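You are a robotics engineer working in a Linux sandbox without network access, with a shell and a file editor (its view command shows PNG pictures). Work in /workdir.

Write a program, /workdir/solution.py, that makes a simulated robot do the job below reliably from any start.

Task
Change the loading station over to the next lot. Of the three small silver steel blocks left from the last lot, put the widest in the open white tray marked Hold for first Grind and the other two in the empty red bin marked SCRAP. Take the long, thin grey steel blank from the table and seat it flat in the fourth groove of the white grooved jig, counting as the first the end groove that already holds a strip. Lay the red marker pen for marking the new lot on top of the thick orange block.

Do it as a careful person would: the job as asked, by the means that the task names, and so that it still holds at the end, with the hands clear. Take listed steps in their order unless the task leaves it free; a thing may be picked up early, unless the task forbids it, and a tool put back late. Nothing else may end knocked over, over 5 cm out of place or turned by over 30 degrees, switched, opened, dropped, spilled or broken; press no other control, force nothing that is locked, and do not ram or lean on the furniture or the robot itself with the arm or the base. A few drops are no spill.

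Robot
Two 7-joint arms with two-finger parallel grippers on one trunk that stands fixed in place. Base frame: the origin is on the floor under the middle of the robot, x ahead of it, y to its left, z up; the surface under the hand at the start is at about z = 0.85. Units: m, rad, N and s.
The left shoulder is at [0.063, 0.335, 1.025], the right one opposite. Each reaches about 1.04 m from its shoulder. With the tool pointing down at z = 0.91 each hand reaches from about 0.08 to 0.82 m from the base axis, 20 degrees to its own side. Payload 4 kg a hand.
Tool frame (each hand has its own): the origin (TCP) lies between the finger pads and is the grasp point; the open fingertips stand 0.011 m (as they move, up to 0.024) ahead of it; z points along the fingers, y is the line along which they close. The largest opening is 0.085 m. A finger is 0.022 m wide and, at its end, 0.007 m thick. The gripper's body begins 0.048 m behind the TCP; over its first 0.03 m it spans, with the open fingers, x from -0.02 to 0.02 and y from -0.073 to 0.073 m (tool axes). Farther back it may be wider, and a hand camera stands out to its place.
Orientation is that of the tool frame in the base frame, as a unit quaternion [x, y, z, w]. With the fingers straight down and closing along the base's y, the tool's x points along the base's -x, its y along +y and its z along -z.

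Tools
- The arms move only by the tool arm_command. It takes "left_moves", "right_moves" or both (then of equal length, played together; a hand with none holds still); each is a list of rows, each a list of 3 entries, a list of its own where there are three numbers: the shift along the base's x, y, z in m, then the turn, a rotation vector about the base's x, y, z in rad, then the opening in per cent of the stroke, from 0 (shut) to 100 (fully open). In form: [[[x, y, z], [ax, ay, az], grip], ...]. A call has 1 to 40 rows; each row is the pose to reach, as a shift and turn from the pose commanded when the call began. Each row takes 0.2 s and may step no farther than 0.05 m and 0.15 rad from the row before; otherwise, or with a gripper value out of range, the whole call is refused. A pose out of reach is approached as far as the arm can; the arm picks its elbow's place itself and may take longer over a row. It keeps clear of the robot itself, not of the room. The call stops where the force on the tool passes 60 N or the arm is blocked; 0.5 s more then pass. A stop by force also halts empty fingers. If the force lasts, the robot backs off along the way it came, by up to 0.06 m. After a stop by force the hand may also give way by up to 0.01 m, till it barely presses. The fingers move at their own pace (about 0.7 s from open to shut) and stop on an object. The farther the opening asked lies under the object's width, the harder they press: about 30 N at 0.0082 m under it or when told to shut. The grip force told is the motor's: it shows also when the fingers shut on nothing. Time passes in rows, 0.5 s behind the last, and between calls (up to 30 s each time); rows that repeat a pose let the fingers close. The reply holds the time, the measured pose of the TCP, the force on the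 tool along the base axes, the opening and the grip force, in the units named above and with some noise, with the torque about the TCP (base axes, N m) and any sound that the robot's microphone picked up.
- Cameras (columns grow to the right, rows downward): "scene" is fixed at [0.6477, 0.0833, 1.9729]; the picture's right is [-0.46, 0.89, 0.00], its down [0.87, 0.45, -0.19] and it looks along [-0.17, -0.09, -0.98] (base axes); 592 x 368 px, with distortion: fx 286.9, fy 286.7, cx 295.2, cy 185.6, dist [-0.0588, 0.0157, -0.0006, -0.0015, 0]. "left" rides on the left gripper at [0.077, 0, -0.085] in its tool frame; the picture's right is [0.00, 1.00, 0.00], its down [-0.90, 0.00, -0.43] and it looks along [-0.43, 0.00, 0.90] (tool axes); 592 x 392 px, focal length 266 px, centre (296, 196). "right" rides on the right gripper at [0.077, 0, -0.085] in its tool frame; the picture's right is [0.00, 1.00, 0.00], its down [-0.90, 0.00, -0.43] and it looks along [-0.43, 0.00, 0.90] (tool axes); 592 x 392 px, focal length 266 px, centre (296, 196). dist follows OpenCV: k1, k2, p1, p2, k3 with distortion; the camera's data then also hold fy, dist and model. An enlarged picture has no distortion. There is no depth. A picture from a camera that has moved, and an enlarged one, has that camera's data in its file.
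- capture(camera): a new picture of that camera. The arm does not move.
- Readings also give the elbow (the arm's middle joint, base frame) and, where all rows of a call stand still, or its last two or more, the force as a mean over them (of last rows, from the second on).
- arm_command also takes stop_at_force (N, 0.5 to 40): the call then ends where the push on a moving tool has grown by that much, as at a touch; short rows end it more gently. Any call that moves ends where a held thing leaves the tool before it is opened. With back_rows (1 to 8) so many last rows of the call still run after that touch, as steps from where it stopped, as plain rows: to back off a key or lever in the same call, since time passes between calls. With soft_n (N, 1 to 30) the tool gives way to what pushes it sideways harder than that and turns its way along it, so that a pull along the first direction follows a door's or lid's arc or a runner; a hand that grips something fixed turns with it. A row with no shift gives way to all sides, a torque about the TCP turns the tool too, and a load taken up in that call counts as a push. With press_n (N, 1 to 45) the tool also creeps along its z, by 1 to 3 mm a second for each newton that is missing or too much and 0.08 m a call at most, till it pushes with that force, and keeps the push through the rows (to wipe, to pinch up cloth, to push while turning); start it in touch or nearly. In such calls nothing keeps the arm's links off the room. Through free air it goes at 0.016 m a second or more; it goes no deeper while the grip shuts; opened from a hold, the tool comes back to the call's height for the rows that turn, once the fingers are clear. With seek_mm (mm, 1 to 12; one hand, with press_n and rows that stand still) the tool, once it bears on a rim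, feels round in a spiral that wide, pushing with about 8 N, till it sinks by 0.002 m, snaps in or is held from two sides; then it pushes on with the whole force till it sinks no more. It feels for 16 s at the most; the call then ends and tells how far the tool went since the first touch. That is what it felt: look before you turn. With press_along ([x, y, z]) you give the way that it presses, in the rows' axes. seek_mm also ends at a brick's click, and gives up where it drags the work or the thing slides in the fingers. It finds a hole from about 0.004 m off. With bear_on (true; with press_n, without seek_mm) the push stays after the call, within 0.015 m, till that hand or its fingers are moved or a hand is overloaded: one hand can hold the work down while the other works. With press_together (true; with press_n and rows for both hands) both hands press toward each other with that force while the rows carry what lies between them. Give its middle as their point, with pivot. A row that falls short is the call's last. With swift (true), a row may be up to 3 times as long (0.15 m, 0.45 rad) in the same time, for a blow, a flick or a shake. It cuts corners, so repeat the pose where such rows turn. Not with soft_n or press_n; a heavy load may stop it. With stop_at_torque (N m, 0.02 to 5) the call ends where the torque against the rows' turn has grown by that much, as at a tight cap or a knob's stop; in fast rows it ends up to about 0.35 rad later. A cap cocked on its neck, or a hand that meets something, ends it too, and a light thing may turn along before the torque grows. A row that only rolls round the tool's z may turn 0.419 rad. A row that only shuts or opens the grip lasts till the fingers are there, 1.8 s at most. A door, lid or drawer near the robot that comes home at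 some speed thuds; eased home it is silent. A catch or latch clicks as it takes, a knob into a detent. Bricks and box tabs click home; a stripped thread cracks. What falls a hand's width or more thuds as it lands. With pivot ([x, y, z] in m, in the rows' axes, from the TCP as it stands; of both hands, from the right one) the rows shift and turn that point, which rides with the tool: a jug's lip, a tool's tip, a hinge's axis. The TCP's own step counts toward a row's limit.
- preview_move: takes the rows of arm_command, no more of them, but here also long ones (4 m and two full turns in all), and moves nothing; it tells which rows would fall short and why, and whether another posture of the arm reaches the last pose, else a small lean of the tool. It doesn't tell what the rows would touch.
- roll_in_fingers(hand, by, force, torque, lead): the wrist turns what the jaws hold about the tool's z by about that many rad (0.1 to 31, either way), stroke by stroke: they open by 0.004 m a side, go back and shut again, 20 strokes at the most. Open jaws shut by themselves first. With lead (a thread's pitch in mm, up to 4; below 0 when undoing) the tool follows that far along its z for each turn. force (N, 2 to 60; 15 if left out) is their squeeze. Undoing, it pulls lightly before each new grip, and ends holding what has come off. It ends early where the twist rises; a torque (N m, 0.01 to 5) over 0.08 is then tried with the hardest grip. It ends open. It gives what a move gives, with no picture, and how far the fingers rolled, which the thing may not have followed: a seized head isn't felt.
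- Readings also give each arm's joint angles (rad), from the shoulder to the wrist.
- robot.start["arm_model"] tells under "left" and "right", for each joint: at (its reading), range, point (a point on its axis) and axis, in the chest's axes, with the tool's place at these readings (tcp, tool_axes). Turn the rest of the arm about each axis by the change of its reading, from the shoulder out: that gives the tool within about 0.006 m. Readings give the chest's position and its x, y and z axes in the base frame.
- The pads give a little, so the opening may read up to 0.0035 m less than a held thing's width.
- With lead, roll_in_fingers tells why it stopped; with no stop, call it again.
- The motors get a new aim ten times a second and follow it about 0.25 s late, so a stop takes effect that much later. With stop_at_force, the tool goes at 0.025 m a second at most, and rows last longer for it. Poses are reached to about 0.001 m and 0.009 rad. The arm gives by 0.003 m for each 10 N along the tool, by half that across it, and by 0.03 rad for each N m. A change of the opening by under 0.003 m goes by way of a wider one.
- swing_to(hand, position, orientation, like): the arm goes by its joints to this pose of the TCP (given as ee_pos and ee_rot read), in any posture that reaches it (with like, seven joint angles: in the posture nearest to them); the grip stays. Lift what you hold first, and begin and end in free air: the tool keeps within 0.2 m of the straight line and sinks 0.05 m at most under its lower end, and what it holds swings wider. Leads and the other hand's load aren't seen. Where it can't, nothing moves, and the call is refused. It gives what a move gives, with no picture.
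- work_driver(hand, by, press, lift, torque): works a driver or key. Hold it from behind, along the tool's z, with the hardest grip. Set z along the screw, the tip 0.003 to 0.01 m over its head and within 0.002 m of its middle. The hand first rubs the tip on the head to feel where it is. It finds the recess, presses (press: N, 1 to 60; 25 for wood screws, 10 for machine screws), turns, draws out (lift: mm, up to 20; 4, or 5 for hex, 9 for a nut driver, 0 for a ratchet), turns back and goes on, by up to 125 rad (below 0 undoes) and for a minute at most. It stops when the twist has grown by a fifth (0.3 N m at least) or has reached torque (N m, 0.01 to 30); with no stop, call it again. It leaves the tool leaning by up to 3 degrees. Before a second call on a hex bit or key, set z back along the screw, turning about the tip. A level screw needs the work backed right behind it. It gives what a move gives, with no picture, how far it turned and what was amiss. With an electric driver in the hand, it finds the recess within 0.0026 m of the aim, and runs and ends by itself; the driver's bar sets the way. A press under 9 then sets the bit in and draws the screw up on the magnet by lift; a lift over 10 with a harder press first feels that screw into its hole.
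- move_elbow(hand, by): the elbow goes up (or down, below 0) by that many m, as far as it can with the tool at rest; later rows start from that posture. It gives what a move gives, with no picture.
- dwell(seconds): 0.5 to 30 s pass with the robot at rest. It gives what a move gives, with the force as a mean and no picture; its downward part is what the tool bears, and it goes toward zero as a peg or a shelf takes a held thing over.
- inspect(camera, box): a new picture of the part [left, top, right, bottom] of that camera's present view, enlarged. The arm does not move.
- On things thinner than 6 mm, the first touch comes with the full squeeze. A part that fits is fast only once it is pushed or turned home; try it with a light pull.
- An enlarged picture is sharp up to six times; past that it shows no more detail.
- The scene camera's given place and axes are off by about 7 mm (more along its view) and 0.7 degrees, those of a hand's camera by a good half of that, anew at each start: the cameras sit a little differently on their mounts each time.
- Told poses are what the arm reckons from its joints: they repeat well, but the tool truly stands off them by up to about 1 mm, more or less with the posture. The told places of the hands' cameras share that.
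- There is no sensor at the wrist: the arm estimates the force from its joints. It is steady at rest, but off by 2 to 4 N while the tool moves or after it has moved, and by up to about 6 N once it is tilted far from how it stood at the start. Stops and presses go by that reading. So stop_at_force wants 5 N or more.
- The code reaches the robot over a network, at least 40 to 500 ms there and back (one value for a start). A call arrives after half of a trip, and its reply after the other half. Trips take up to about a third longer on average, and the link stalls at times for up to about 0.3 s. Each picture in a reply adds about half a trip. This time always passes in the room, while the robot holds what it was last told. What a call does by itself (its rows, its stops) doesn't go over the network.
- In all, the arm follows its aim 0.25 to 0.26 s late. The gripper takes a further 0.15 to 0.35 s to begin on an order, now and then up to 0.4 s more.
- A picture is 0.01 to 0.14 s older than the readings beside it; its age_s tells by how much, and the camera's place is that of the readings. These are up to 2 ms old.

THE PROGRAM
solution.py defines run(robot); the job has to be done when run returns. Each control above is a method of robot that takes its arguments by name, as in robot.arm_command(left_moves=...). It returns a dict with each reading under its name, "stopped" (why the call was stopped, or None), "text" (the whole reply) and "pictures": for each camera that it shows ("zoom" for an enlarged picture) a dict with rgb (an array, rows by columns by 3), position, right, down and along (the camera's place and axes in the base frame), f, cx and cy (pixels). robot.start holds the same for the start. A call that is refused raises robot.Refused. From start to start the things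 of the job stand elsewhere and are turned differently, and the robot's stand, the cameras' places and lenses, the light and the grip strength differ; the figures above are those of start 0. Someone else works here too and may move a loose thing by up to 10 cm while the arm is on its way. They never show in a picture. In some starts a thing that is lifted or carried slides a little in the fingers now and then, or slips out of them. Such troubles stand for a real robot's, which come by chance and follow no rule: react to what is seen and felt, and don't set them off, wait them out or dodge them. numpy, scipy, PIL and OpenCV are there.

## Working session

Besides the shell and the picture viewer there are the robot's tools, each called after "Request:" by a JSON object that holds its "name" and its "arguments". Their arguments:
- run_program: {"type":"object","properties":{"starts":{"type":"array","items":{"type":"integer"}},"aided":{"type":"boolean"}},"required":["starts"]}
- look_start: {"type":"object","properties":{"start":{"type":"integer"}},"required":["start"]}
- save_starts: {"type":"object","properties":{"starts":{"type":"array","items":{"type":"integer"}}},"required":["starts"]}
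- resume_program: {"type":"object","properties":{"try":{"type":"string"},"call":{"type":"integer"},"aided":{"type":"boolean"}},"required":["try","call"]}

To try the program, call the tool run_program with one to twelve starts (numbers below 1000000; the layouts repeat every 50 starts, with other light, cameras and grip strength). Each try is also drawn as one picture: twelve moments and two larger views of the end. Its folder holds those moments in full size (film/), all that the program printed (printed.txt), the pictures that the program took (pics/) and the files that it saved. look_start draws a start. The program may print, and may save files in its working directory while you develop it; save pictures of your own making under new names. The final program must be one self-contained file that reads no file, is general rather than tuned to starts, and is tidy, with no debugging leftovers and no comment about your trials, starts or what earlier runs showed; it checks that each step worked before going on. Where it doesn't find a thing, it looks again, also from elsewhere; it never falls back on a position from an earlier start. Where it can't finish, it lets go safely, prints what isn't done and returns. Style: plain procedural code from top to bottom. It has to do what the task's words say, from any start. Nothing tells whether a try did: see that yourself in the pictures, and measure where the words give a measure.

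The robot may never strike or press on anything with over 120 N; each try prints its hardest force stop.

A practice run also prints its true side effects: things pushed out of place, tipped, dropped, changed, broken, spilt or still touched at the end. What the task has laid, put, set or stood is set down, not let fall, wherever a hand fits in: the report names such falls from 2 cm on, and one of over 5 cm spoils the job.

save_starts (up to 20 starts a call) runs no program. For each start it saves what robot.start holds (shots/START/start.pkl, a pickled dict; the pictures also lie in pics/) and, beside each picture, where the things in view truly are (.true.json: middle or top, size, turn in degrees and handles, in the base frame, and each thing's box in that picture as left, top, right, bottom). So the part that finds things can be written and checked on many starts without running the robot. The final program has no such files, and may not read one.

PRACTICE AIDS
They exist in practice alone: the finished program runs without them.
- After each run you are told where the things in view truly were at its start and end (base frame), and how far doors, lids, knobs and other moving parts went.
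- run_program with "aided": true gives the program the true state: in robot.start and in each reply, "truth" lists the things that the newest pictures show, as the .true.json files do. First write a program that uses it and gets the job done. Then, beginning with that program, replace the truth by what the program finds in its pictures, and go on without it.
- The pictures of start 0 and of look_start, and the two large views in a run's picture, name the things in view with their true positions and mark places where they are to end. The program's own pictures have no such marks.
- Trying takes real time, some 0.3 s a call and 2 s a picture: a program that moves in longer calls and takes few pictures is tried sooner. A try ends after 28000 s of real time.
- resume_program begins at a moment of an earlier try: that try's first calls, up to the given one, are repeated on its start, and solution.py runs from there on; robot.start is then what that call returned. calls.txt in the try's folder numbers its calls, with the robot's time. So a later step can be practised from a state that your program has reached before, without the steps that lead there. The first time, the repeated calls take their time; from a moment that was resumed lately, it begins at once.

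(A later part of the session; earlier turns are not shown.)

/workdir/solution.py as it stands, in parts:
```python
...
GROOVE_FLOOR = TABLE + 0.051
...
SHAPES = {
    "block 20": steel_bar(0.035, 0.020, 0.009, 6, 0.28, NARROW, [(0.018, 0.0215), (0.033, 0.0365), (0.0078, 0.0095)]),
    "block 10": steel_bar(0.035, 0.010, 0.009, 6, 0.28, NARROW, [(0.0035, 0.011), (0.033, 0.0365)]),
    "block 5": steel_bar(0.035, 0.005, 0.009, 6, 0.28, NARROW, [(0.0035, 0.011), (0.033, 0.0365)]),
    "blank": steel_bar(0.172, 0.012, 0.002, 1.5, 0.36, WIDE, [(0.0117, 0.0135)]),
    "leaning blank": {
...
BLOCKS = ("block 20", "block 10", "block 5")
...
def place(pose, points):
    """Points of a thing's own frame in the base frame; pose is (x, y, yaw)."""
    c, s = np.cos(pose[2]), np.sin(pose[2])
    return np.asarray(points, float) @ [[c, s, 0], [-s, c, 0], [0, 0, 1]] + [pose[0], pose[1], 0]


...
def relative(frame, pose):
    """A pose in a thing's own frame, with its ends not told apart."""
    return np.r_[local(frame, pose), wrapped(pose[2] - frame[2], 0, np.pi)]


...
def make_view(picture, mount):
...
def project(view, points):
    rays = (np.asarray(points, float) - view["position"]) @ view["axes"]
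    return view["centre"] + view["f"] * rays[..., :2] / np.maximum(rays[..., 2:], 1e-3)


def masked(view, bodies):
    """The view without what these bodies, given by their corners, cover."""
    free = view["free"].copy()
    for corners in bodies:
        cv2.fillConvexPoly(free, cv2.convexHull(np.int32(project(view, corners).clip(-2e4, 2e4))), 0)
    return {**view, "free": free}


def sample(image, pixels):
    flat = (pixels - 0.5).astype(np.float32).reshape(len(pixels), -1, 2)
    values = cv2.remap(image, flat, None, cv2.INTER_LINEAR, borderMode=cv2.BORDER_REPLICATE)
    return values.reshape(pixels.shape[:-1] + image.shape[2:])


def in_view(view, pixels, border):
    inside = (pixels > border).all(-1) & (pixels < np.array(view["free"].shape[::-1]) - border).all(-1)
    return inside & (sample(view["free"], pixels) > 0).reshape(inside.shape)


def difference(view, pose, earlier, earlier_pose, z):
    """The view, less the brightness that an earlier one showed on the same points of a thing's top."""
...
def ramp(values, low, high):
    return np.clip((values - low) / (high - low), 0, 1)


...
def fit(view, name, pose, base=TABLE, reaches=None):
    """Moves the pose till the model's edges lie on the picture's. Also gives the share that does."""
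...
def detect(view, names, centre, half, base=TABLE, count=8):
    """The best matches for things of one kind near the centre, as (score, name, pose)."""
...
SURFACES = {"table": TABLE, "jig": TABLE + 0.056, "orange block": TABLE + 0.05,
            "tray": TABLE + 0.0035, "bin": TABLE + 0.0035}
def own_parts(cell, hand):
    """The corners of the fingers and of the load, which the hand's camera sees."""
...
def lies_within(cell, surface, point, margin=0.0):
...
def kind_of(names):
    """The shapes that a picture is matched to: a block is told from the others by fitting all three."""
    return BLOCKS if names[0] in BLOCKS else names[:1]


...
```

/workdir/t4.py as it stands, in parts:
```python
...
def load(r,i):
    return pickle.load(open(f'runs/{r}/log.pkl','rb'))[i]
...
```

```bash
cd /workdir; cat > t29.py <<'EOF'
import pickle,glob,re,numpy as np
from solution import *
from multiprocessing import Pool
def vw(l):
    cell={l['cam']:l['hand']}
    v=masked(make_view(l['pic'],l['hand']['mount']),own_parts(cell,l['cam']))
    return v,fit(v,'jig',l['things']['jig'])[0]
def cands(tag,name,t,jig,changes):
    out=[]
    for c in changes:
        for base in (SURFACES['jig'],GROOVE_FLOOR):
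            for s,n,p in detect(c,kind_of([name]),jig,(.11,.18),base):
                if s<0.25 or not lies_within({'things':{'jig':jig}},'jig',p): continue
                top = [(x, y, 1) for x in np.linspace(-0.45, 0.45, 20) for y in (-0.3, 0, 0.3)]
                pts = place(p, np.multiply(top, SHAPES[n]["size"]) + [0, 0, base])
                sh = [abs(sample(k["grey"], project(k, pts))[in_view(k, project(k, pts), 1)]) for k in changes]
                sh=[v for v in sh if len(v)>20]
                d=relative(t[:3],p) if t is not None else np.ones(3)
                good=t is not None and t[4]>.9 and abs(d[0])<.012 and abs(d[1])<.005 and abs(d[2])<.2
                out.append((tag,n,s,good,p,sh))
    return out
def run(f):
    L=pickle.load(open(f,'rb')); out=[]
    bare=[vw(l) for l in L if l['name'].startswith('survey')]
    if len(bare)!=3: return []
    for i,l in enumerate(L[:-2]):
        if all(k['name'].startswith('steel_on_jig') for k in L[i:i+3]) and not L[i-1]['name'].startswith('steel_on_jig'):
            name=re.findall(r"'([^']*)'",l['name'])[0]
            ch=[difference(*vw(n),*b,SURFACES['jig']) for n,b in zip(L[i:i+3],bare)]
            on=[k for k in (BLOCKS if name in BLOCKS else ['blank']) if k in L[i+2]['true'] and L[i+2]['true'][k][4]>.9]
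            out+=cands(f'{f[5:-8]}:{i}',name,L[i+2]['true'][on[0]] if on else None,l['things']['jig'],ch)
    return out
def old(k):
    r,i,name,t,jig,ch=C[k]; return cands(f'038_{r}:{i}',name,t,jig,ch)
C=pickle.load(open('jigcases.pkl','rb'))
with Pool(2) as p: O=sum(p.map(run,[f for f in sorted(glob.glob('runs/0[3-9]*/log.pkl')) if f>'runs/039']),[])+sum(p.map(old,range(len(C))),[])
pickle.dump(O,open('gate.pkl','wb')); print(len(O),len({o[0] for o in O}))
EOF
time python t29.py; cat > t30.py <<'EOF'
import pickle,numpy as np
from solution import *
O=pickle.load(open('gate.pkl','rb'))
G={'minmed':lambda sh:ramp(min((np.median(v) for v in sh),default=0),.01,.05),
   'minmean':lambda sh:ramp(min((np.mean(v) for v in sh),default=0),.01,.05),
   'minq75':lambda sh:ramp(min((np.quantile(v,.75) for v in sh),default=0),.01,.05),
   'medmed':lambda sh:ramp(np.median([np.median(v) for v in sh]) if sh else 0,.01,.05),
   'geomed':lambda sh:ramp(np.exp(np.mean([np.log(np.median(v)+.002) for v in sh])) if sh else 0,.01,.04),
   'none':lambda sh:1}
print(list(G))
for tag in sorted({o[0] for o in O}):
    A=[o for o in O if o[0]==tag]
    print(f'{tag:18} {A[0][1][:5]}',' | '.join('%.2f %.2f'%tuple(max([o[2]*g(o[5]) for o in A if o[3]==good],default=0) for good in (1,0)) for g in G.values()))
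EOF
python t30.py
```

```text
2459 108
['minmed', 'minmean', 'minq75', 'medmed', 'geomed', 'none']
038_121:14         block 0.69 0.58 | 0.69 0.58 | 0.69 0.58 | 0.69 0.58 | 0.69 0.58 | 0.69 0.58
038_121:17         block 0.78 0.53 | 0.78 0.53 | 0.78 0.53 | 0.78 0.53 | 0.78 0.53 | 0.78 0.53
038_121:20         block 0.00 0.45 | 0.00 0.48 | 0.00 0.48 | 0.00 0.48 | 0.00 0.48 | 0.00 0.48
038_121:23         block 0.61 0.54 | 0.61 0.56 | 0.61 0.56 | 0.61 0.56 | 0.61 0.56 | 0.61 0.56
038_121:26         block 0.67 0.47 | 0.67 0.54 | 0.67 0.54 | 0.67 0.54 | 0.67 0.54 | 0.67 0.54
038_121:29         block 0.67 0.49 | 0.67 0.50 | 0.67 0.50 | 0.67 0.50 | 0.67 0.50 | 0.67 0.50
038_121:32         block 0.00 0.52 | 0.00 0.52 | 0.00 0.52 | 0.00 0.52 | 0.00 0.52 | 0.00 0.52
038_121:35         block 0.78 0.58 | 0.78 0.59 | 0.78 0.59 | 0.78 0.59 | 0.78 0.59 | 0.78 0.59
038_121:38         block 0.70 0.48 | 0.70 0.64 | 0.70 0.64 | 0.70 0.62 | 0.70 0.64 | 0.70 0.64
038_121:41         block 0.81 0.51 | 0.81 0.51 | 0.81 0.51 | 0.81 0.51 | 0.81 0.51 | 0.81 0.51
038_121:44         blank 0.00 0.36 | 0.00 0.52 | 0.00 0.54 | 0.00 0.51 | 0.00 0.52 | 0.00 0.68
038_121:47         blank 0.60 0.52 | 0.60 0.53 | 0.60 0.53 | 0.60 0.53 | 0.60 0.53 | 0.60 0.62
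038_121:50         blank 0.64 0.51 | 0.64 0.51 | 0.64 0.55 | 0.64 0.68 | 0.64 0.68 | 0.64 0.68
038_121:53         blank 0.47 0.51 | 0.47 0.51 | 0.47 0.51 | 0.47 0.51 | 0.47 0.51 | 0.47 0.51
038_121:56         blank 0.70 0.37 | 0.70 0.49 | 0.70 0.49 | 0.70 0.37 | 0.70 0.44 | 0.70 0.67
038_121:59         blank 0.67 0.45 | 0.67 0.53 | 0.67 0.53 | 0.67 0.45 | 0.67 0.53 | 0.67 0.56
038_121:62         blank 0.74 0.44 | 0.74 0.58 | 0.74 0.58 | 0.74 0.51 | 0.74 0.58 | 0.74 0.66
038_122:13         block 0.00 0.57 | 0.00 0.57 | 0.00 0.57 | 0.00 0.57 | 0.00 0.57 | 0.00 0.57
038_122:16         block 0.60 0.44 | 0.60 0.47 | 0.60 0.53 | 0.60 0.53 | 0.60 0.53 | 0.60 0.53
038_122:19         block 0.00 0.50 | 0.00 0.49 | 0.00 0.53 | 0.00 0.53 | 0.00 0.53 | 0.00 0.53
038_122:22         block 0.73 0.45 | 0.73 0.54 | 0.73 0.55 | 0.73 0.54 | 0.73 0.55 | 0.73 0.55
038_122:25         block 0.71 0.61 | 0.71 0.61 | 0.71 0.61 | 0.71 0.61 | 0.71 0.61 | 0.71 0.61
038_122:28         block 0.00 0.45 | 0.00 0.49 | 0.00 0.50 | 0.00 0.48 | 0.00 0.50 | 0.00 0.50
038_122:31         block 0.00 0.50 | 0.00 0.50 | 0.00 0.54 | 0.00 0.54 | 0.00 0.54 | 0.00 0.54
038_122:34         block 0.56 0.50 | 0.56 0.57 | 0.56 0.63 | 0.56 0.63 | 0.56 0.63 | 0.56 0.63
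038_122:37         block 0.70 0.57 | 0.70 0.57 | 0.70 0.57 | 0.70 0.57 | 0.70 0.57 | 0.70 0.57
038_122:40         block 0.56 0.44 | 0.56 0.48 | 0.56 0.56 | 0.56 0.52 | 0.56 0.56 | 0.56 0.56
038_122:45         blank 0.00 0.31 | 0.00 0.52 | 0.00 0.52 | 0.00 0.52 | 0.00 0.52 | 0.00 0.57
038_122:48         blank 0.72 0.57 | 0.72 0.57 | 0.72 0.57 | 0.72 0.57 | 0.72 0.57 | 0.72 0.59
038_122:51         blank 0.73 0.54 | 0.73 0.54 | 0.73 0.54 | 0.73 0.54 | 0.73 0.54 | 0.73 0.58
038_122:54         blank 0.57 0.53 | 0.57 0.53 | 0.57 0.53 | 0.57 0.53 | 0.57 0.53 | 0.57 0.55
038_122:57         blank 0.72 0.33 | 0.72 0.46 | 0.72 0.46 | 0.72 0.41 | 0.72 0.46 | 0.72 0.60
038_123:13         block 0.64 0.48 | 0.64 0.60 | 0.64 0.60 | 0.64 0.52 | 0.64 0.60 | 0.64 0.60
038_123:16         block 0.80 0.49 | 0.80 0.49 | 0.80 0.56 | 0.80 0.56 | 0.80 0.56 | 0.80 0.56
038_123:19         block 0.00 0.46 | 0.00 0.47 | 0.00 0.47 | 0.00 0.47 | 0.00 0.47 | 0.00 0.47
038_123:22         block 0.68 0.45 | 0.68 0.45 | 0.68 0.47 | 0.68 0.50 | 0.68 0.50 | 0.68 0.50
038_123:25         block 0.60 0.49 | 0.60 0.50 | 0.60 0.50 | 0.60 0.49 | 0.60 0.50 | 0.60 0.50
038_123:28         block 0.75 0.48 | 0.75 0.48 | 0.75 0.48 | 0.75 0.48 | 0.75 0.48 | 0.75 0.48
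038_123:31         block 0.00 0.44 | 0.00 0.48 | 0.00 0.49 | 0.00 0.49 | 0.00 0.49 | 0.00 0.49
038_123:34         block 0.58 0.44 | 0.58 0.47 | 0.58 0.47 | 0.58 0.46 | 0.58 0.47 | 0.58 0.47
038_123:43         blank 0.80 0.31 | 0.80 0.41 | 0.80 0.49 | 0.80 0.63 | 0.80 0.68 | 0.80 0.68
038_123:46         blank 0.67 0.38 | 0.67 0.42 | 0.67 0.61 | 0.67 0.38 | 0.67 0.52 | 0.67 0.69
038_123:49         blank 0.63 0.23 | 0.63 0.40 | 0.63 0.43 | 0.63 0.24 | 0.63 0.35 | 0.63 0.67
038_123:52         blank 0.70 0.12 | 0.70 0.37 | 0.70 0.54 | 0.70 0.23 | 0.70 0.31 | 0.70 0.63
038_123:55         blank 0.75 0.25 | 0.75 0.68 | 0.75 0.68 | 0.75 0.68 | 0.75 0.67 | 0.75 0.70
038_123:58         blank 0.82 0.48 | 0.82 0.50 | 0.82 0.57 | 0.82 0.52 | 0.82 0.65 | 0.82 0.65
039_start24:19     block 0.00 0.00 | 0.00 0.00 | 0.00 0.00 | 0.00 0.00 | 0.00 0.00 | 0.00 0.56
039_start24:25     block 0.00 0.00 | 0.00 0.00 | 0.00 0.08 | 0.00 0.00 | 0.00 0.00 | 0.00 0.42
039_start24:35     block 0.71 0.45 | 0.71 0.45 | 0.71 0.45 | 0.71 0.45 | 0.71 0.45 | 0.71 0.45
039_start24:43     block 0.77 0.43 | 0.77 0.54 | 0.77 0.54 | 0.77 0.54 | 0.77 0.54 | 0.77 0.54
039_start24:47     block 0.77 0.41 | 0.77 0.41 | 0.77 0.41 | 0.77 0.41 | 0.77 0.41 | 0.77 0.41
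039_start24:51     block 0.74 0.30 | 0.74 0.30 | 0.74 0.30 | 0.74 0.30 | 0.74 0.30 | 0.74 0.43
039_start24:55     block 0.78 0.41 | 0.78 0.46 | 0.78 0.46 | 0.78 0.46 | 0.78 0.46 | 0.78 0.46
039_start24:96     block 0.76 0.41 | 0.76 0.41 | 0.76 0.41 | 0.76 0.41 | 0.76 0.41 | 0.76 0.48
039_start25:144    block 0.00 0.00 | 0.00 0.00 | 0.00 0.00 | 0.00 0.00 | 0.00 0.00 | 0.00 0.46
039_start25:195    blank 0.00 0.00 | 0.00 0.00 | 0.00 0.00 | 0.00 0.00 | 0.00 0.00 | 0.00 0.60
039_start25:201    blank 0.00 0.00 | 0.00 0.00 | 0.00 0.00 | 0.00 0.00 | 0.00 0.00 | 0.00 0.52
039_start25:207    blank 0.00 0.00 | 0.00 0.00 | 0.00 0.00 | 0.00 0.00 | 0.00 0.00 | 0.00 0.54
039_start25:22     block 0.00 0.00 | 0.00 0.00 | 0.00 0.00 | 0.00 0.00 | 0.00 0.00 | 0.00 0.49
039_start25:32     block 0.61 0.31 | 0.61 0.31 | 0.61 0.31 | 0.61 0.31 | 0.61 0.31 | 0.61 0.45
039_start25:40     block 0.00 0.00 | 0.00 0.06 | 0.00 0.00 | 0.00 0.00 | 0.00 0.00 | 0.00 0.51
039_start25:44     block 0.00 0.00 | 0.00 0.00 | 0.00 0.00 | 0.00 0.36 | 0.00 0.04 | 0.00 0.60
039_start25:76     block 0.00 0.00 | 0.00 0.00 | 0.00 0.10 | 0.00 0.11 | 0.00 0.08 | 0.00 0.53
039_start25:80     block 0.00 0.00 | 0.00 0.00 | 0.00 0.00 | 0.00 0.36 | 0.00 0.09 | 0.00 0.53
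039_start25:84     block 0.00 0.00 | 0.00 0.00 | 0.00 0.00 | 0.00 0.00 | 0.00 0.00 | 0.00 0.56
039_start25:88     block 0.00 0.00 | 0.00 0.00 | 0.00 0.00 | 0.00 0.00 | 0.00 0.00 | 0.00 0.36
039_start26:18     block 0.00 0.18 | 0.00 0.40 | 0.00 0.40 | 0.00 0.18 | 0.00 0.27 | 0.00 0.49
039_start26:24     block 0.00 0.00 | 0.00 0.00 | 0.00 0.00 | 0.00 0.12 | 0.00 0.00 | 0.00 0.62
039_start26:36     block 0.74 0.00 | 0.74 0.57 | 0.74 0.57 | 0.74 0.00 | 0.74 0.00 | 0.74 0.57
039_start26:44     block 0.00 0.00 | 0.00 0.16 | 0.00 0.06 | 0.00 0.00 | 0.00 0.00 | 0.00 0.60
039_start26:48     block 0.00 0.00 | 0.00 0.02 | 0.00 0.00 | 0.00 0.00 | 0.00 0.00 | 0.00 0.62
039_start26:78     blank 0.00 0.00 | 0.00 0.00 | 0.00 0.00 | 0.00 0.00 | 0.00 0.00 | 0.00 0.72
039_start26:82     blank 0.00 0.00 | 0.00 0.00 | 0.00 0.00 | 0.00 0.00 | 0.00 0.00 | 0.00 0.77
039_start26:86     blank 0.00 0.00 | 0.00 0.07 | 0.00 0.20 | 0.00 0.00 | 0.00 0.00 | 0.00 0.76
039_start26:92     blank 0.00 0.00 | 0.00 0.00 | 0.00 0.00 | 0.00 0.00 | 0.00 0.00 | 0.00 0.70
039_start27:20     block 0.00 0.00 | 0.00 0.00 | 0.00 0.02 | 0.00 0.00 | 0.00 0.04 | 0.00 0.46
039_start27:30     block 0.57 0.00 | 0.57 0.19 | 0.57 0.27 | 0.57 0.24 | 0.57 0.13 | 0.57 0.48
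039_start27:38     block 0.64 0.29 | 0.64 0.35 | 0.64 0.35 | 0.64 0.35 | 0.64 0.35 | 0.64 0.47
039_start27:46     blank 0.70 0.00 | 0.70 0.27 | 0.70 0.11 | 0.70 0.00 | 0.70 0.00 | 0.70 0.47
039_start27:50     blank 0.56 0.36 | 0.56 0.36 | 0.56 0.36 | 0.56 0.36 | 0.56 0.36 | 0.56 0.68
040_start74:123    block 0.00 0.00 | 0.00 0.00 | 0.00 0.00 | 0.00 0.03 | 0.00 0.00 | 0.00 0.63
040_start74:19     block 0.00 0.00 | 0.00 0.00 | 0.00 0.00 | 0.00 0.00 | 0.00 0.00 | 0.00 0.43
040_start74:36     block 0.00 0.00 | 0.00 0.01 | 0.00 0.06 | 0.00 0.06 | 0.00 0.03 | 0.00 0.47
040_start74:71     block 0.00 0.00 | 0.00 0.00 | 0.00 0.00 | 0.00 0.00 | 0.00 0.00 | 0.00 0.50
040_start75:179    block 0.00 0.16 | 0.00 0.15 | 0.00 0.24 | 0.00 0.33 | 0.00 0.34 | 0.00 0.44
040_start75:20     block 0.00 0.00 | 0.00 0.06 | 0.00 0.10 | 0.00 0.08 | 0.00 0.00 | 0.00 0.47
040_start75:42     block 0.00 0.00 | 0.00 0.00 | 0.00 0.00 | 0.00 0.00 | 0.00 0.00 | 0.00 0.44
040_start75:93     block 0.00 0.00 | 0.00 0.00 | 0.00 0.01 | 0.00 0.00 | 0.00 0.00 | 0.00 0.40
041_start30:102    block 0.00 0.00 | 0.00 0.00 | 0.00 0.00 | 0.00 0.24 | 0.00 0.06 | 0.00 0.38
041_start30:111    block 0.00 0.00 | 0.00 0.00 | 0.00 0.00 | 0.00 0.15 | 0.00 0.02 | 0.00 0.61
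041_start30:40     block 0.00 0.00 | 0.00 0.00 | 0.00 0.00 | 0.00 0.01 | 0.00 0.00 | 0.00 0.50
041_start30:48     block 0.00 0.00 | 0.00 0.00 | 0.00 0.00 | 0.00 0.12 | 0.00 0.03 | 0.00 0.41
041_start30:58     block 0.00 0.00 | 0.00 0.00 | 0.00 0.00 | 0.00 0.29 | 0.00 0.08 | 0.00 0.53
041_start30:68     block 0.00 0.00 | 0.00 0.00 | 0.00 0.00 | 0.00 0.00 | 0.00 0.00 | 0.00 0.41
041_start30:76     block 0.00 0.00 | 0.00 0.00 | 0.00 0.00 | 0.00 0.29 | 0.00 0.08 | 0.00 0.41
041_start30:84     block 0.00 0.00 | 0.00 0.00 | 0.00 0.00 | 0.00 0.18 | 0.00 0.05 | 0.00 0.37
041_start30:94     block 0.00 0.00 | 0.00 0.00 | 0.00 0.00 | 0.00 0.00 | 0.00 0.00 | 0.00 0.51
041_start31:37     blank 0.00 0.00 | 0.00 0.00 | 0.00 0.00 | 0.00 0.00 | 0.00 0.00 | 0.00 0.50
041_start32:34     blank 0.00 0.00 | 0.00 0.00 | 0.00 0.00 | 0.00 0.00 | 0.00 0.00 | 0.00 0.50
042_start38:71     block 0.00 0.00 | 0.00 0.00 | 0.00 0.00 | 0.00 0.00 | 0.00 0.00 | 0.00 0.56
043_start35:81     block 0.00 0.00 | 0.00 0.00 | 0.00 0.02 | 0.00 0.00 | 0.00 0.00 | 0.00 0.51
043_start38:35     blank 0.00 0.00 | 0.00 0.00 | 0.00 0.00 | 0.00 0.00 | 0.00 0.00 | 0.00 0.63
043_start85:157    block 0.00 0.00 | 0.00 0.00 | 0.00 0.00 | 0.00 0.00 | 0.00 0.00 | 0.00 0.34
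043_start85:67     block 0.00 0.00 | 0.00 0.00 | 0.00 0.00 | 0.00 0.00 | 0.00 0.00 | 0.00 0.47
043_start88:33     blank 0.00 0.00 | 0.00 0.00 | 0.00 0.00 | 0.00 0.00 | 0.00 0.00 | 0.00 0.33
044_start38:33     blank 0.00 0.00 | 0.00 0.00 | 0.00 0.00 | 0.00 0.00 | 0.00 0.00 | 0.00 0.60
045_start119:35    blank 0.07 0.01 | 0.73 0.33 | 0.68 0.33 | 0.45 0.15 | 0.62 0.21 | 0.73 0.33
045_start119:49    blank 0.09 0.02 | 0.74 0.26 | 0.74 0.16 | 0.57 0.10 | 0.67 0.19 | 0.74 0.46
real	9m30.045s
user	16m32.310s
sys	0m8.395s
```

```bash
cd /workdir; wc -l p_*.py; cat p_job.py
```

```text
  257 p_arm.py
  309 p_find.py
  187 p_fit.py
  455 p_job.py
  109 p_shapes.py
  179 p_vision.py
 1496 total


# ---------------------------------------------------------------- picking up and setting down
# A load's pose is that of the thing in the level frame of the stance that holds it.

CORNER = 0.011          # half the width of a fingertip
PINCH_LEAN = -0.3       # flat fingertips ride over a thin strip; their corners hold it


def ahead_of(stance, x, y=0.0, z=0.0):
    return stance + np.r_[place([0, 0, stance[3]], [x, y, z]), 0, 0, 0]


def steep_holds(extent):
    """How the low corners of the fingertips can take a block beside a wall, as (lean, shift, turn)."""
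    return [(side * lean, side * (CORNER * np.cos(lean) - 0.003 - 0.3 * extent), turn)
            for side, lean, turn in product((1, -1), (0.35, 0.5, 0.65), (0, 0.15, -0.15))]


def plan_grasp(cell, hand, name, pose, surface):
    """A stance from which the fingers can close on the thing, their opening, and how it will then lie in them."""
    (length, width, _), base, spot = SHAPES[name]["size"], SURFACES[surface], pose
    leans, shifts, rise, middle = (0, 0.2, -0.2), (0, 0.006, -0.006), 0.002, 0
    if name == "marker":
        shifts = (0, 0.015, -0.015, 0.03, -0.03)
    elif name == "blank":
        leans, shifts, rise, middle = (PINCH_LEAN,), (0, -0.02, 0.02, -0.04), 0, -0.003
        x, y, turn = relative(cell["things"]["jig"], pose)
        if surface == "jig" and abs(turn) < 0.45 and abs(x) < (0.07 if abs(turn) < 0.15 else 0.02):
            # The jig's cross channel leaves room for the fingertips.
            y -= x * np.tan(turn)
            if abs(wrapped(y, 0, PITCH)) + length / 2 * abs(turn) < 0.004:
                base, y = GROOVE_FLOOR, y - wrapped(y, 0, PITCH)
            spot, shifts = place(cell["things"]["jig"], [0, y, 0]), (0,)
    usual = [(lean, shift, 0) for shift in shifts for lean in leans]
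    ways = [(False, 0.016, 0.006, usual), (False, 0.008, 0.002, usual)]
    if name in BLOCKS:
        ways.insert(1, (True, 0.012, 0.003, usual))
        ways += [(False, 0.008, 0.002, steep_holds(length)), (True, 0.008, 0.002, steep_holds(width))]
    below = [surface] if surface in ("jig", "orange block") else []
    for by_ends, play, least, holds in ways:
        extent, span, z = (width, length, base) if by_ends else (length, width, base + rise)
        options = [(ahead_of(np.r_[spot[:2], z, yaw + turn, lean * heading(yaw + turn)], middle + shift, 0,
                             CORNER * abs(np.sin(lean))),
                    0.8 * abs(shift) + 0.04 * abs(lean) + 0.03 * abs(turn) + 0.2 * (spot[:2] - pose[:2]) @ heading(yaw))
                   for yaw in pose[2] + np.pi * (by_ends / 2 + np.arange(2)) for lean, shift, turn in holds]
        stance = best_stance(cell, hand, options, hand_points(span + play), least, [name, *below])
        if stance is not None:
            load = {"name": name, "span": span, "extent": extent, "hang": stance[2] - base,
                    "pose": np.r_[local(stance[[0, 1, 3]], pose)[0], 0, 0], "lean": stance[4:] @ heading(stance[3])}
            return stance, span + play, load
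    return None


def plan_lift(cell, hand, name, pose, surface):
    """The same for a leaning blank, which the fingers take between its lower end and its prop."""
    (length, width, _), slope = SHAPES[name]["size"], pose[3]
    foot = place(pose, [-length / 2, 0, SURFACES[surface]])
    options = []
    for along, turn, tilt in product((0.05, 0.035, 0.02), (0, np.pi), (0, slope / 2, slope)):
        rise = max(along * np.sin(slope) - 0.008, 0.001 + CORNER * abs(np.sin(tilt)))
        point = foot + np.r_[along * np.cos(slope) * heading(pose[2]), rise]
        options.append((np.r_[point, pose[2] + turn, tilt * heading(pose[2])],
                        0.04 * abs(tilt - slope / 2) - 0.2 * along))
    for play, least in ((0.02, 0.006), (0.01, 0.002)):
        stance = best_stance(cell, hand, options, hand_points(width + play), least)
        if stance is not None:
            uphill = np.sign(np.cos(stance[3] - pose[2]))
            lean = stance[4:] @ heading(stance[3]) - uphill * slope
            middle = uphill * (length / 2 - np.linalg.norm(stance[:3] - foot))
            return stance, width + play, {"name": name, "span": width, "extent": length, "lean": lean,
                                          "hang": CORNER * abs(np.sin(lean)), "pose": np.array([middle, 0, 0])}
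    return None


def marker_shift(view, pose, base):
    """How far along its axis the marker lies from the pose, going by its red cap; None if it is not there."""
    along = np.arange(-0.1, 0.1005, 0.001)
    warm = colour_along(view, "warm", place(pose, np.c_[along, 0 * along, 0 * along + base + 0.017]))
    fits = [(np.mean([warm[(along > shift + start) & (along < shift + end)].mean() * sign
                      for start, end, sign in ((0.025, 0.04, 1), (0.004, 0.017, -1), (-0.056, -0.04, -1))]), shift)
            for shift in np.arange(-0.03, 0.0305, 0.001)]
    best = max(fits)[0]
    return np.median([shift for fit, shift in fits if fit > best - 0.01]) if best > 0.2 else None


def slide_out(cell, hand):
    """Draws a load that reaches under the orange block out from under it."""
    stance, load = cell[hand]["stance"], cell[hand]["load"]
    slab = solids("orange block", cell["things"]["orange block"])
    if clearance([stance], load_points(load), slab)[0] < 0.002:
        options = [(ahead_of(stance, *distance * heading(angle), 0.002), distance)
                   for distance in np.arange(0.01, 0.1, 0.01) for angle in np.arange(8) * np.pi / 4]
        free = best_stance(cell, hand, options, hand_points(cell[hand]["gap"], load), 0.004)
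        if free is not None:
            move(cell, hand, free, step=0.005)


def touching(point, yaw, tilt):
    """The stance at which the lowest part of the shut fingertips is at the point."""
    stance = np.r_[point, yaw, tilt]
    corners = hand_turn(stance).apply([(x, y, 0) for x in (-CORNER, CORNER) for y in (-0.007, 0.007)])
    return stance - np.r_[corners[corners[:, 2] < corners[:, 2].min() + 0.0005].mean(0), 0, 0, 0]


def plan_drag(cell, hand, name, pose, surface):
    """Two stances between which shut fingers draw a thing into the open; None if there are none."""
    (length, width, height), points = SHAPES[name]["size"], hand_points(0)
    body = np.array([(x, y, 0) for x in np.linspace(-0.5, 0.5, 15) * length for y in (-width / 2, width / 2)])
    lying, ways = np.r_[pose[:2], SURFACES[surface] + height, pose[2], 0, 0], []
    for distance, angle in product((0.03, 0.05, 0.075), np.arange(12) * np.pi / 6):
        shift = np.r_[distance * heading(pose[2] + angle), 0, 0, 0, 0]
        room = clearance([lying] + path_through([lying, lying + shift], 0.01), body, boxes(cell, [name]))
        if (room.min() > min(room[0], 0) - 0.001 and room[-1] > 0.008
                and all(lies_within(cell, surface, point) for point in place(pose + shift[:3], body))):
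            ways.append((min(room[-1], 0.035) - 0.1 * distance, shift))
    for _, shift in sorted(ways, key=lambda way: -way[0])[:8]:
        options = [(touching(ahead_of(lying, part * length)[:3], pose[2] + turn, tilt * unit(shift[:2])),
                    0.05 * abs(tilt) + 0.03 * abs(part))
                   for part, turn, tilt in product((0, -0.3, 0.3), np.arange(12) * np.pi / 6,
                                                   (0, -0.15, 0.15, -0.3, 0.3, -0.45, -0.6))]
        stance = best_stance(cell, hand, options, points, 0.002, [name])
        if (stance is not None and best_stance(cell, hand, [(stance + shift, 0)], points, 0.002, [name]) is not None
                and plan_grasp(cell, hand, name, pose + shift[:3], surface)):
            return stance, stance + shift
    return None


def first_plan(plan, cell, hands, *thing):
    """The first of the hands for which there is a plan, and that plan."""
    plans = ((hand, plan(cell, hand, *thing)) for hand in hands)
    return next((option for option in plans if option[1]), None)


def drag_clear(cell, hand, start, end):
    use(cell, hand)
    cell[hand]["opening"] = 0
    travel(cell, hand, at_height(start, start[2] + 0.028))
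    set_fingers(cell, hand, 0)
    if lower(cell, hand, at_height(start, start[2] - 0.008), 0.002) and cell[hand]["stance"][2] < start[2] + 0.004:
        touch = cell[hand]["stance"]
        play(cell, hand, path_through([touch, at_height(end, touch[2])], 0.003), press_n=8, press_along=[0, 0, -1])
    cell["last seen"] = cell[hand]["stance"][:2]
    play(cell, hand, [ahead_of(cell[hand]["stance"], 0, 0, rise) for rise in (0.008, 0.016, 0.025)])


def take(cell, hands, name, pose, surface):
    """Picks the thing up, or else draws it away from what is in the fingers' way. Tells whether it is held."""
    cell["things"] = {other: at for other, at in cell["things"].items()
                      if other in LARGE or other == name or not near_any(at, [pose], 0.012)}
    leaning = name == "leaning blank"
    grasp = first_plan(plan_lift if leaning else plan_grasp, cell, hands, name, pose, surface)
    if grasp:
        pick_up(cell, grasp[0], *grasp[1], pose, surface)
    else:
        drag = None if leaning else first_plan(plan_drag, cell, hands, name, pose, surface)
        if drag is None:
            raise RuntimeError("neither hand can get at it")
        drag_clear(cell, drag[0], *drag[1])
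    return bool(grasp)


def pick_up(cell, hand, stance, opening, load, pose, surface):
    name = load["name"]
    use(cell, hand)
    cell[hand]["opening"] = opening
    travel(cell, hand, at_height(stance, stance[2] + 0.028))
    set_fingers(cell, hand, opening)
    thin = name == "blank"
    move(cell, hand, at_height(stance, stance[2] + 0.028))
    touched = lower(cell, hand, at_height(stance, stance[2] - 0.006 * thin), 0.002)
    if touched and cell[hand]["stance"][2] > stance[2] + (0.0015 if thin else 0.004):
        raise RuntimeError("a finger came down on something")
    if name == "marker":
        shift = marker_shift(look(cell, hand), pose, SURFACES[surface])
        if shift is None or abs(shift) > 0.012:
            raise RuntimeError("it is not between the fingers")
    if thin:
        load["hang"] += min(cell[hand]["stance"][2] - stance[2], 0) * (surface == "jig")
        play(cell, hand, [at_height(stance, cell[hand]["stance"][2] - 0.0012)])
    if thin and surface == "jig":
        set_fingers(cell, hand, load["span"] + 0.001)
    set_fingers(cell, hand, load["span"] - 0.0055 if "blank" in name else 0)
    gap = cell[hand]["gap"]
    if not any(low < gap < high for low, high in SHAPES[name]["gaps"]):
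        raise RuntimeError("the fingers did not close on it")
    cell[hand]["load"] = {**load, "least gap": gap - 0.003}
    cell["things"].pop(name, None)
    if surface == "table":
        slide_out(cell, hand)
    move(cell, hand, ahead_of(cell[hand]["stance"], 0, 0, 0.025), step=0.008)


def carrying_stance(load, pose, base):
    """The stance at which the load lies level at the pose."""
    yaw = pose[2] - load["pose"][2]
    return np.r_[place([*pose[:2], yaw], [*-load["pose"][:2], 0])[:2], base + load["hang"],
                 yaw, load["lean"] * heading(yaw)]


def set_down(cell, hand, stance, clear, slack):
    """Lowers the load from the clear height till it rests, lets go and draws back."""
    move(cell, hand, at_height(stance, clear))
    touched = clear > stance[2] + 0.015 and lower(cell, hand, at_height(stance, stance[2] + 0.01), 0.005)
    touched = touched or lower(cell, hand, at_height(stance, stance[2] - 0.008), 0.0015)
    if not touched or cell[hand]["stance"][2] > stance[2] + slack:
        raise RuntimeError("it did not come to rest where it should")
    let_go(cell, hand)
    move(cell, hand, at_height(stance, stance[2] + 0.02), step=0.008)
    move(cell, hand, at_height(stance, max(clear, stance[2] + 0.04)))


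def let_go(cell, hand):
    cell[hand]["load"], cell["last seen"] = None, cell[hand]["stance"][:2]
    set_fingers(cell, hand, cell[hand]["gap"] + 0.008)


def put_aside(cell, hand):
    """Lays the load on a free part of the table that both hands reach."""
    load = cell[hand]["load"]
    poses = [np.r_[place(cell["station"], [x, y, 0])[:2], cell["station"][2] + turn] for x in (-0.185, -0.155, -0.09)
             for y in np.arange(-0.1, 0.42, 0.03) for turn in (np.pi / 2, -np.pi / 2)]
    options = [(carrying_stance(load, pose, TABLE), 0.05 * abs(pose[1])) for pose in poses]
    stance = best_stance(cell, hand, options, hand_points(0.05, load), 0.005)
    if stance is None:
        raise RuntimeError("there is no room on the table")
    travel(cell, hand, at_height(stance, stance[2] + 0.03))
    set_down(cell, hand, stance, stance[2] + 0.03, 0.015)
    cell["things"][load["name"].removeprefix("leaning ")] = ahead_of(stance, load["pose"][0])[[0, 1, 3]]


def bring(cell, hand, target, plan, beside=None):
    """Takes the load to just above the place that the plan chooses, and looks whether the target is still there.

    It looks from the given step beside the place, or else from where the target's near edge is in view.
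    Gives the stance for setting down, and the view."""
    for again in (False, True):
        stance, load = plan(cell, hand, target), cell[hand]["load"]
        if stance is None:
            put_aside(cell, hand)
            raise RuntimeError("the hand cannot get at its place")
        above = at_height(stance, TABLE + SHAPES[target]["size"][2] + 0.03 + load["hang"])
        corners = np.vstack([box_corners(box) for box in solids(target, cell["things"][target])])
        x, y = beside or (np.clip(local(stance[[0, 1, 3]], corners)[:, 0].min() + 0.083, -0.06, 0.03), 0)
        options = [(ahead_of(above, part * x, y), -0.02 * part) for part in (1, 0.5, 0)]
        lookout = best_stance(cell, hand, options, hand_points(cell[hand]["gap"], load), 0.01)
        travel(cell, hand, above if lookout is None else lookout)
        view = look(cell, hand)
        if again or still_there(cell, view, target):
            return np.r_[stance[:3], cell[hand]["stance"][3:]], view
        locate(cell, target, cell["things"][target])


# ---------------------------------------------------------------- the three kinds of place

def put_places(cell):
    """Where the things lie that have been put in their places."""
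    return [place(cell["things"][target], [*point, 0]) for target, point in cell["put"]]


def place_within(cell, hand, target):
    """A stance that sets the load on the floor of the bin or the tray, if possible apart from what lies there."""
    load, pose = cell[hand]["load"], cell["things"][target]
    away, options = outward(hand, pose), []
    sideways, askews = ((0.008,), (0, -0.2, 0.2, -0.35, 0.35)) if target == "bin" else ((0.02, 0.04, 0.055), (0,))
    for x, y in product(np.arange(-0.06, 0.07, 0.02), np.r_[0, sideways, np.negative(sideways)]):
        point = place(pose, [x, y, SURFACES[target] + load["hang"]])
        cost = 0.05 * np.hypot(x, y) + 0.03 * near_any(point, put_places(cell), 0.035)
        for quarter, askew, tilt in product(range(4), askews, (0, 0.12, -0.12, 0.24, 0.36, 0.48)):
            yaw = pose[2] + quarter * np.pi / 2 + askew
            tipped = np.linalg.norm(tilt * away - load["lean"] * heading(yaw))
            options.append((np.r_[point, yaw, tilt * away], cost + 0.01 * abs(askew) + 0.02 * tipped))
    return best_stance(cell, hand, options, hand_points(cell[hand]["gap"] + 0.008, {**load, "hang": 0}), 0.004)


def put_in(cell, hand, target):
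    """Sets the load down on the floor of the bin or the tray. Tells whether it is there."""
    stance, _ = bring(cell, hand, target, place_within)
    set_down(cell, hand, stance, TABLE + SHAPES[target]["size"][2] + 0.025, 0.018)
    if not still_there(cell, look(cell, hand), target):
        locate(cell, target, cell["things"][target])
    return lies_within(cell, target, cell["last seen"], 0.015)


def place_in_groove(cell, hand, target):
    """A stance that sets the blank into the fourth groove; None unless it is held near its middle."""
    load = cell[hand]["load"]
    if abs(load["pose"][0]) > 0.028:
        return None
    options = [(carrying_stance(load, cell["things"][target] + [0, 0, turn], GROOVE_FLOOR), 0) for turn in (0, np.pi)]
    return best_stance(cell, hand, options, hand_points(0.02, load), 0, [target, "orange block"])


def refit_jig(cell, view):
    jig, share = fit(view, "jig", cell["things"]["jig"])
    if share < 0.4:
        raise RuntimeError("the jig is not where it was")
    cell["things"]["jig"] = jig


def measure_blank(view, stance, load):
    """How the blank lies in the fingers, going by the half of it that the camera sees."""
    frame, (length, width, height) = stance[[0, 1, 3]], SHAPES["blank"]["size"]
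    levels = [stance[2] - load["hang"] + height] * 2
    near_end = max(load["pose"][0] - length / 2, -0.1)
    (_, y, _, _), turn = max(((opposite_edges(view, frame + [0, 0, turn], levels, 0, (near_end + 0.008, -0.016),
                                              width, 0.002), turn) for turn in np.arange(-0.03, 0.031, 0.002)),
                             key=lambda option: option[0][0])
    step = np.linalg.norm(stance[:3] - view["position"]) / view["f"] / 4
    offsets = np.arange(-0.107, -0.025, step)
    ends = sharpness(view, np.r_[place(frame, [0, y, 0])[:2], frame[2] + turn], levels[0], 1, (-0.005, 0.005), offsets)
    ends *= np.exp(-((offsets - near_end) / 0.02) ** 2)
    x = offsets[ends.argmax()] + length / 2 if ends.max() > 0.01 else load["pose"][0]
    return np.array([x, y + x * turn, turn])


def blank_is_seated(cell, hand):
    """Looks whether the blank lies along the fourth groove and covers no part of its rim."""
    jig = cell["things"]["jig"]
    hand = go_over(cell, [hand, *SIDE], np.r_[jig[:2], GROOVE_FLOOR], 0.1, [jig[2], jig[2] + np.pi]) or hand
    view = look(cell, hand, WIDE)
    refit_jig(cell, view)
    jig = cell["things"]["jig"]
    pose = across_channel(view, jig)
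    if pose is None or abs(local(jig, pose)[1]) > 0.002:
        return False
    edges = trace(view, "jig", jig, TABLE, 0.002)
    shown = edges["points"][abs(misfit(view, jig, edges) - 0.0002) < 0.00075]
    whole, _ = outline(view, "jig", jig, TABLE)
    return (abs(whole[:, 1]) < 0.008).sum() - (abs(shown[:, 1]) < 0.008).sum() < 3


def seat_blank(cell, hand, target):
    """Sets the blank into the fourth groove. Tells whether it lies in it."""
    # Over the plain ridge beside the groove, one picture shows both the jig and how the blank lies in the fingers.
    stance, view = bring(cell, hand, target, place_in_groove, (0.03, PITCH / 2))
    load = cell[hand]["load"]
    load["pose"] = measure_blank(view, cell[hand]["stance"], load)
    for rise in (0.02, 0.015):
        refit_jig(cell, view)
        jig = cell["things"]["jig"]
        stance = carrying_stance(load, np.r_[jig[:2], wrapped(jig[2], stance[3], np.pi)], GROOVE_FLOOR)
        move(cell, hand, at_height(stance, stance[2] + rise), step=0.01)
        view = look(cell, hand) if rise > 0.018 else None
    set_down(cell, hand, stance, stance[2] + 0.015, 0.013)
    return blank_is_seated(cell, hand)


def place_on_top(cell, hand, target):
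    """A stance that lays the marker along the top of the orange block, beside its screws."""
    load, pose = cell[hand]["load"], cell["things"][target]
    options = [(carrying_stance(load, np.r_[place(pose, [x, 0.009, 0])[:2], pose[2] + turn], SURFACES[target]), abs(x))
               for x in (0, -0.012, 0.012, -0.024, 0.024) for turn in (0, np.pi)]
    return best_stance(cell, hand, options, hand_points(0.028, load), 0.002, [target])


def lay_on(cell, hand, target):
    """Lays the marker on the orange block. Tells whether it stays well within its top."""
    stance, _ = bring(cell, hand, target, place_on_top)
    set_down(cell, hand, stance, stance[2] + 0.025, 0.012)
    cell["robot"].dwell(seconds=2)
    match = confirm(cell, [hand, *SIDE], ["marker"], (0, "marker", cell["things"][target]), target)
    return match is not None and lies_within(cell, target, match[2], 0.01)


# ---------------------------------------------------------------- the job

# What is moved, where the search for it begins (from the jig), where it goes and how it is put there.
STEPS = [("put the widest block in the tray", ["block 20"], (0.06, 0.36), "tray", put_in),
         ("put the second block in the bin", ["block 10", "block 5"], (-0.16, -0.04), "bin", put_in),
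         ("put the third block in the bin", ["block 10", "block 5"], (-0.16, -0.04), "bin", put_in),
         ("seat the blank in the fourth groove", ["blank", "leaning blank"], (-0.14, 0.28), "jig", seat_blank),
         ("lay the marker on the orange block", ["marker"], (-0.1, 0.33), "orange block", lay_on)]


def back_off(cell):
    """After a mishap, frees empty fingers, raises a hand that is low and straightens a twisted arm."""
    for hand in SIDE:
        try:
            if not cell[hand]["load"] and cell[hand]["opening"] < cell[hand]["gap"] - 0.002:
                set_fingers(cell, hand, cell[hand]["gap"] + 0.008)
            stance = cell[hand]["stance"]
            if stance[2] < TABLE + 0.13:
                move(cell, hand, at_height(stance, stance[2] + 0.02), step=0.01)
            straighten(cell, hand, 0.9)
        except (RuntimeError, cell["robot"].Refused):
            continue


def do_step(cell, names, start, target, put):
    """Moves one thing to its place, trying again after a mishap. Gives what went wrong last, or None."""
    cell["last seen"] = place(cell["station"], [*start, 0])[:2]
    surfaces, missed, trouble = ["table"], [], None
    for _ in range(10):
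        try:
            if trouble:
                locate(cell, target, cell["things"][target])
            if not holder(cell):
                not_at = put_places(cell) + [pose for pose in missed if near_any(pose, missed, 0.01) > 2]
                goal = cell["things"][target]
                name, pose, surface = find(cell, names, cell["last seen"], surfaces, not_at, [goal])
                cell["last seen"] = pose[:2]
                missed.append(pose)
                if surface == target == "bin":
                    break
                if not take(cell, hands_for(pose, goal), name, pose, surface):
                    continue
            surfaces, missed = SURFACES, []
            if put(cell, holder(cell), target):
                break
            trouble = "it is not in its place"
        except (RuntimeError, cell["robot"].Refused) as error:
            trouble = str(error)
            back_off(cell)
        except LookupError as error:
            return str(error)
    else:
        return trouble or "it could not be picked up"
    cell["put"].append((target, local(cell["things"][target], cell["last seen"])))
    return None


def free_hand(cell, hand):
    """Gets rid of what the hand still holds: on a free part of the table, or else on what lies below it."""
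    try:
        put_aside(cell, hand)
    except (RuntimeError, cell["robot"].Refused):
        if cell[hand]["load"]:
            lower(cell, hand, at_height(cell[hand]["stance"], TABLE - 0.005), 0.004)
            let_go(cell, hand)
        back_off(cell)


def run(robot):
    cell = {"robot": robot, "things": {}, "put": [], "view yaw": 0.0}
    for hand in SIDE:
        cell[hand] = {"opening": STROKE, "load": None, "mount": np.zeros(6), "short of": []}
    note_reply(cell, robot.start)
    steps_left = list(STEPS)
    try:
        survey(cell)
        while steps_left:
            words, *step = steps_left[0]
            trouble = do_step(cell, *step)
            if trouble:
                print(f"Not done: {words} ({trouble}).")
            steps_left.pop(0)
            if holder(cell):
                free_hand(cell, holder(cell))
        for hand in SIDE:
            park(cell, hand)
    except (LookupError, RuntimeError, robot.Refused) as error:
        back_off(cell)
        for words, *_ in steps_left:
            print(f"Not done: {words} ({error}).")
```

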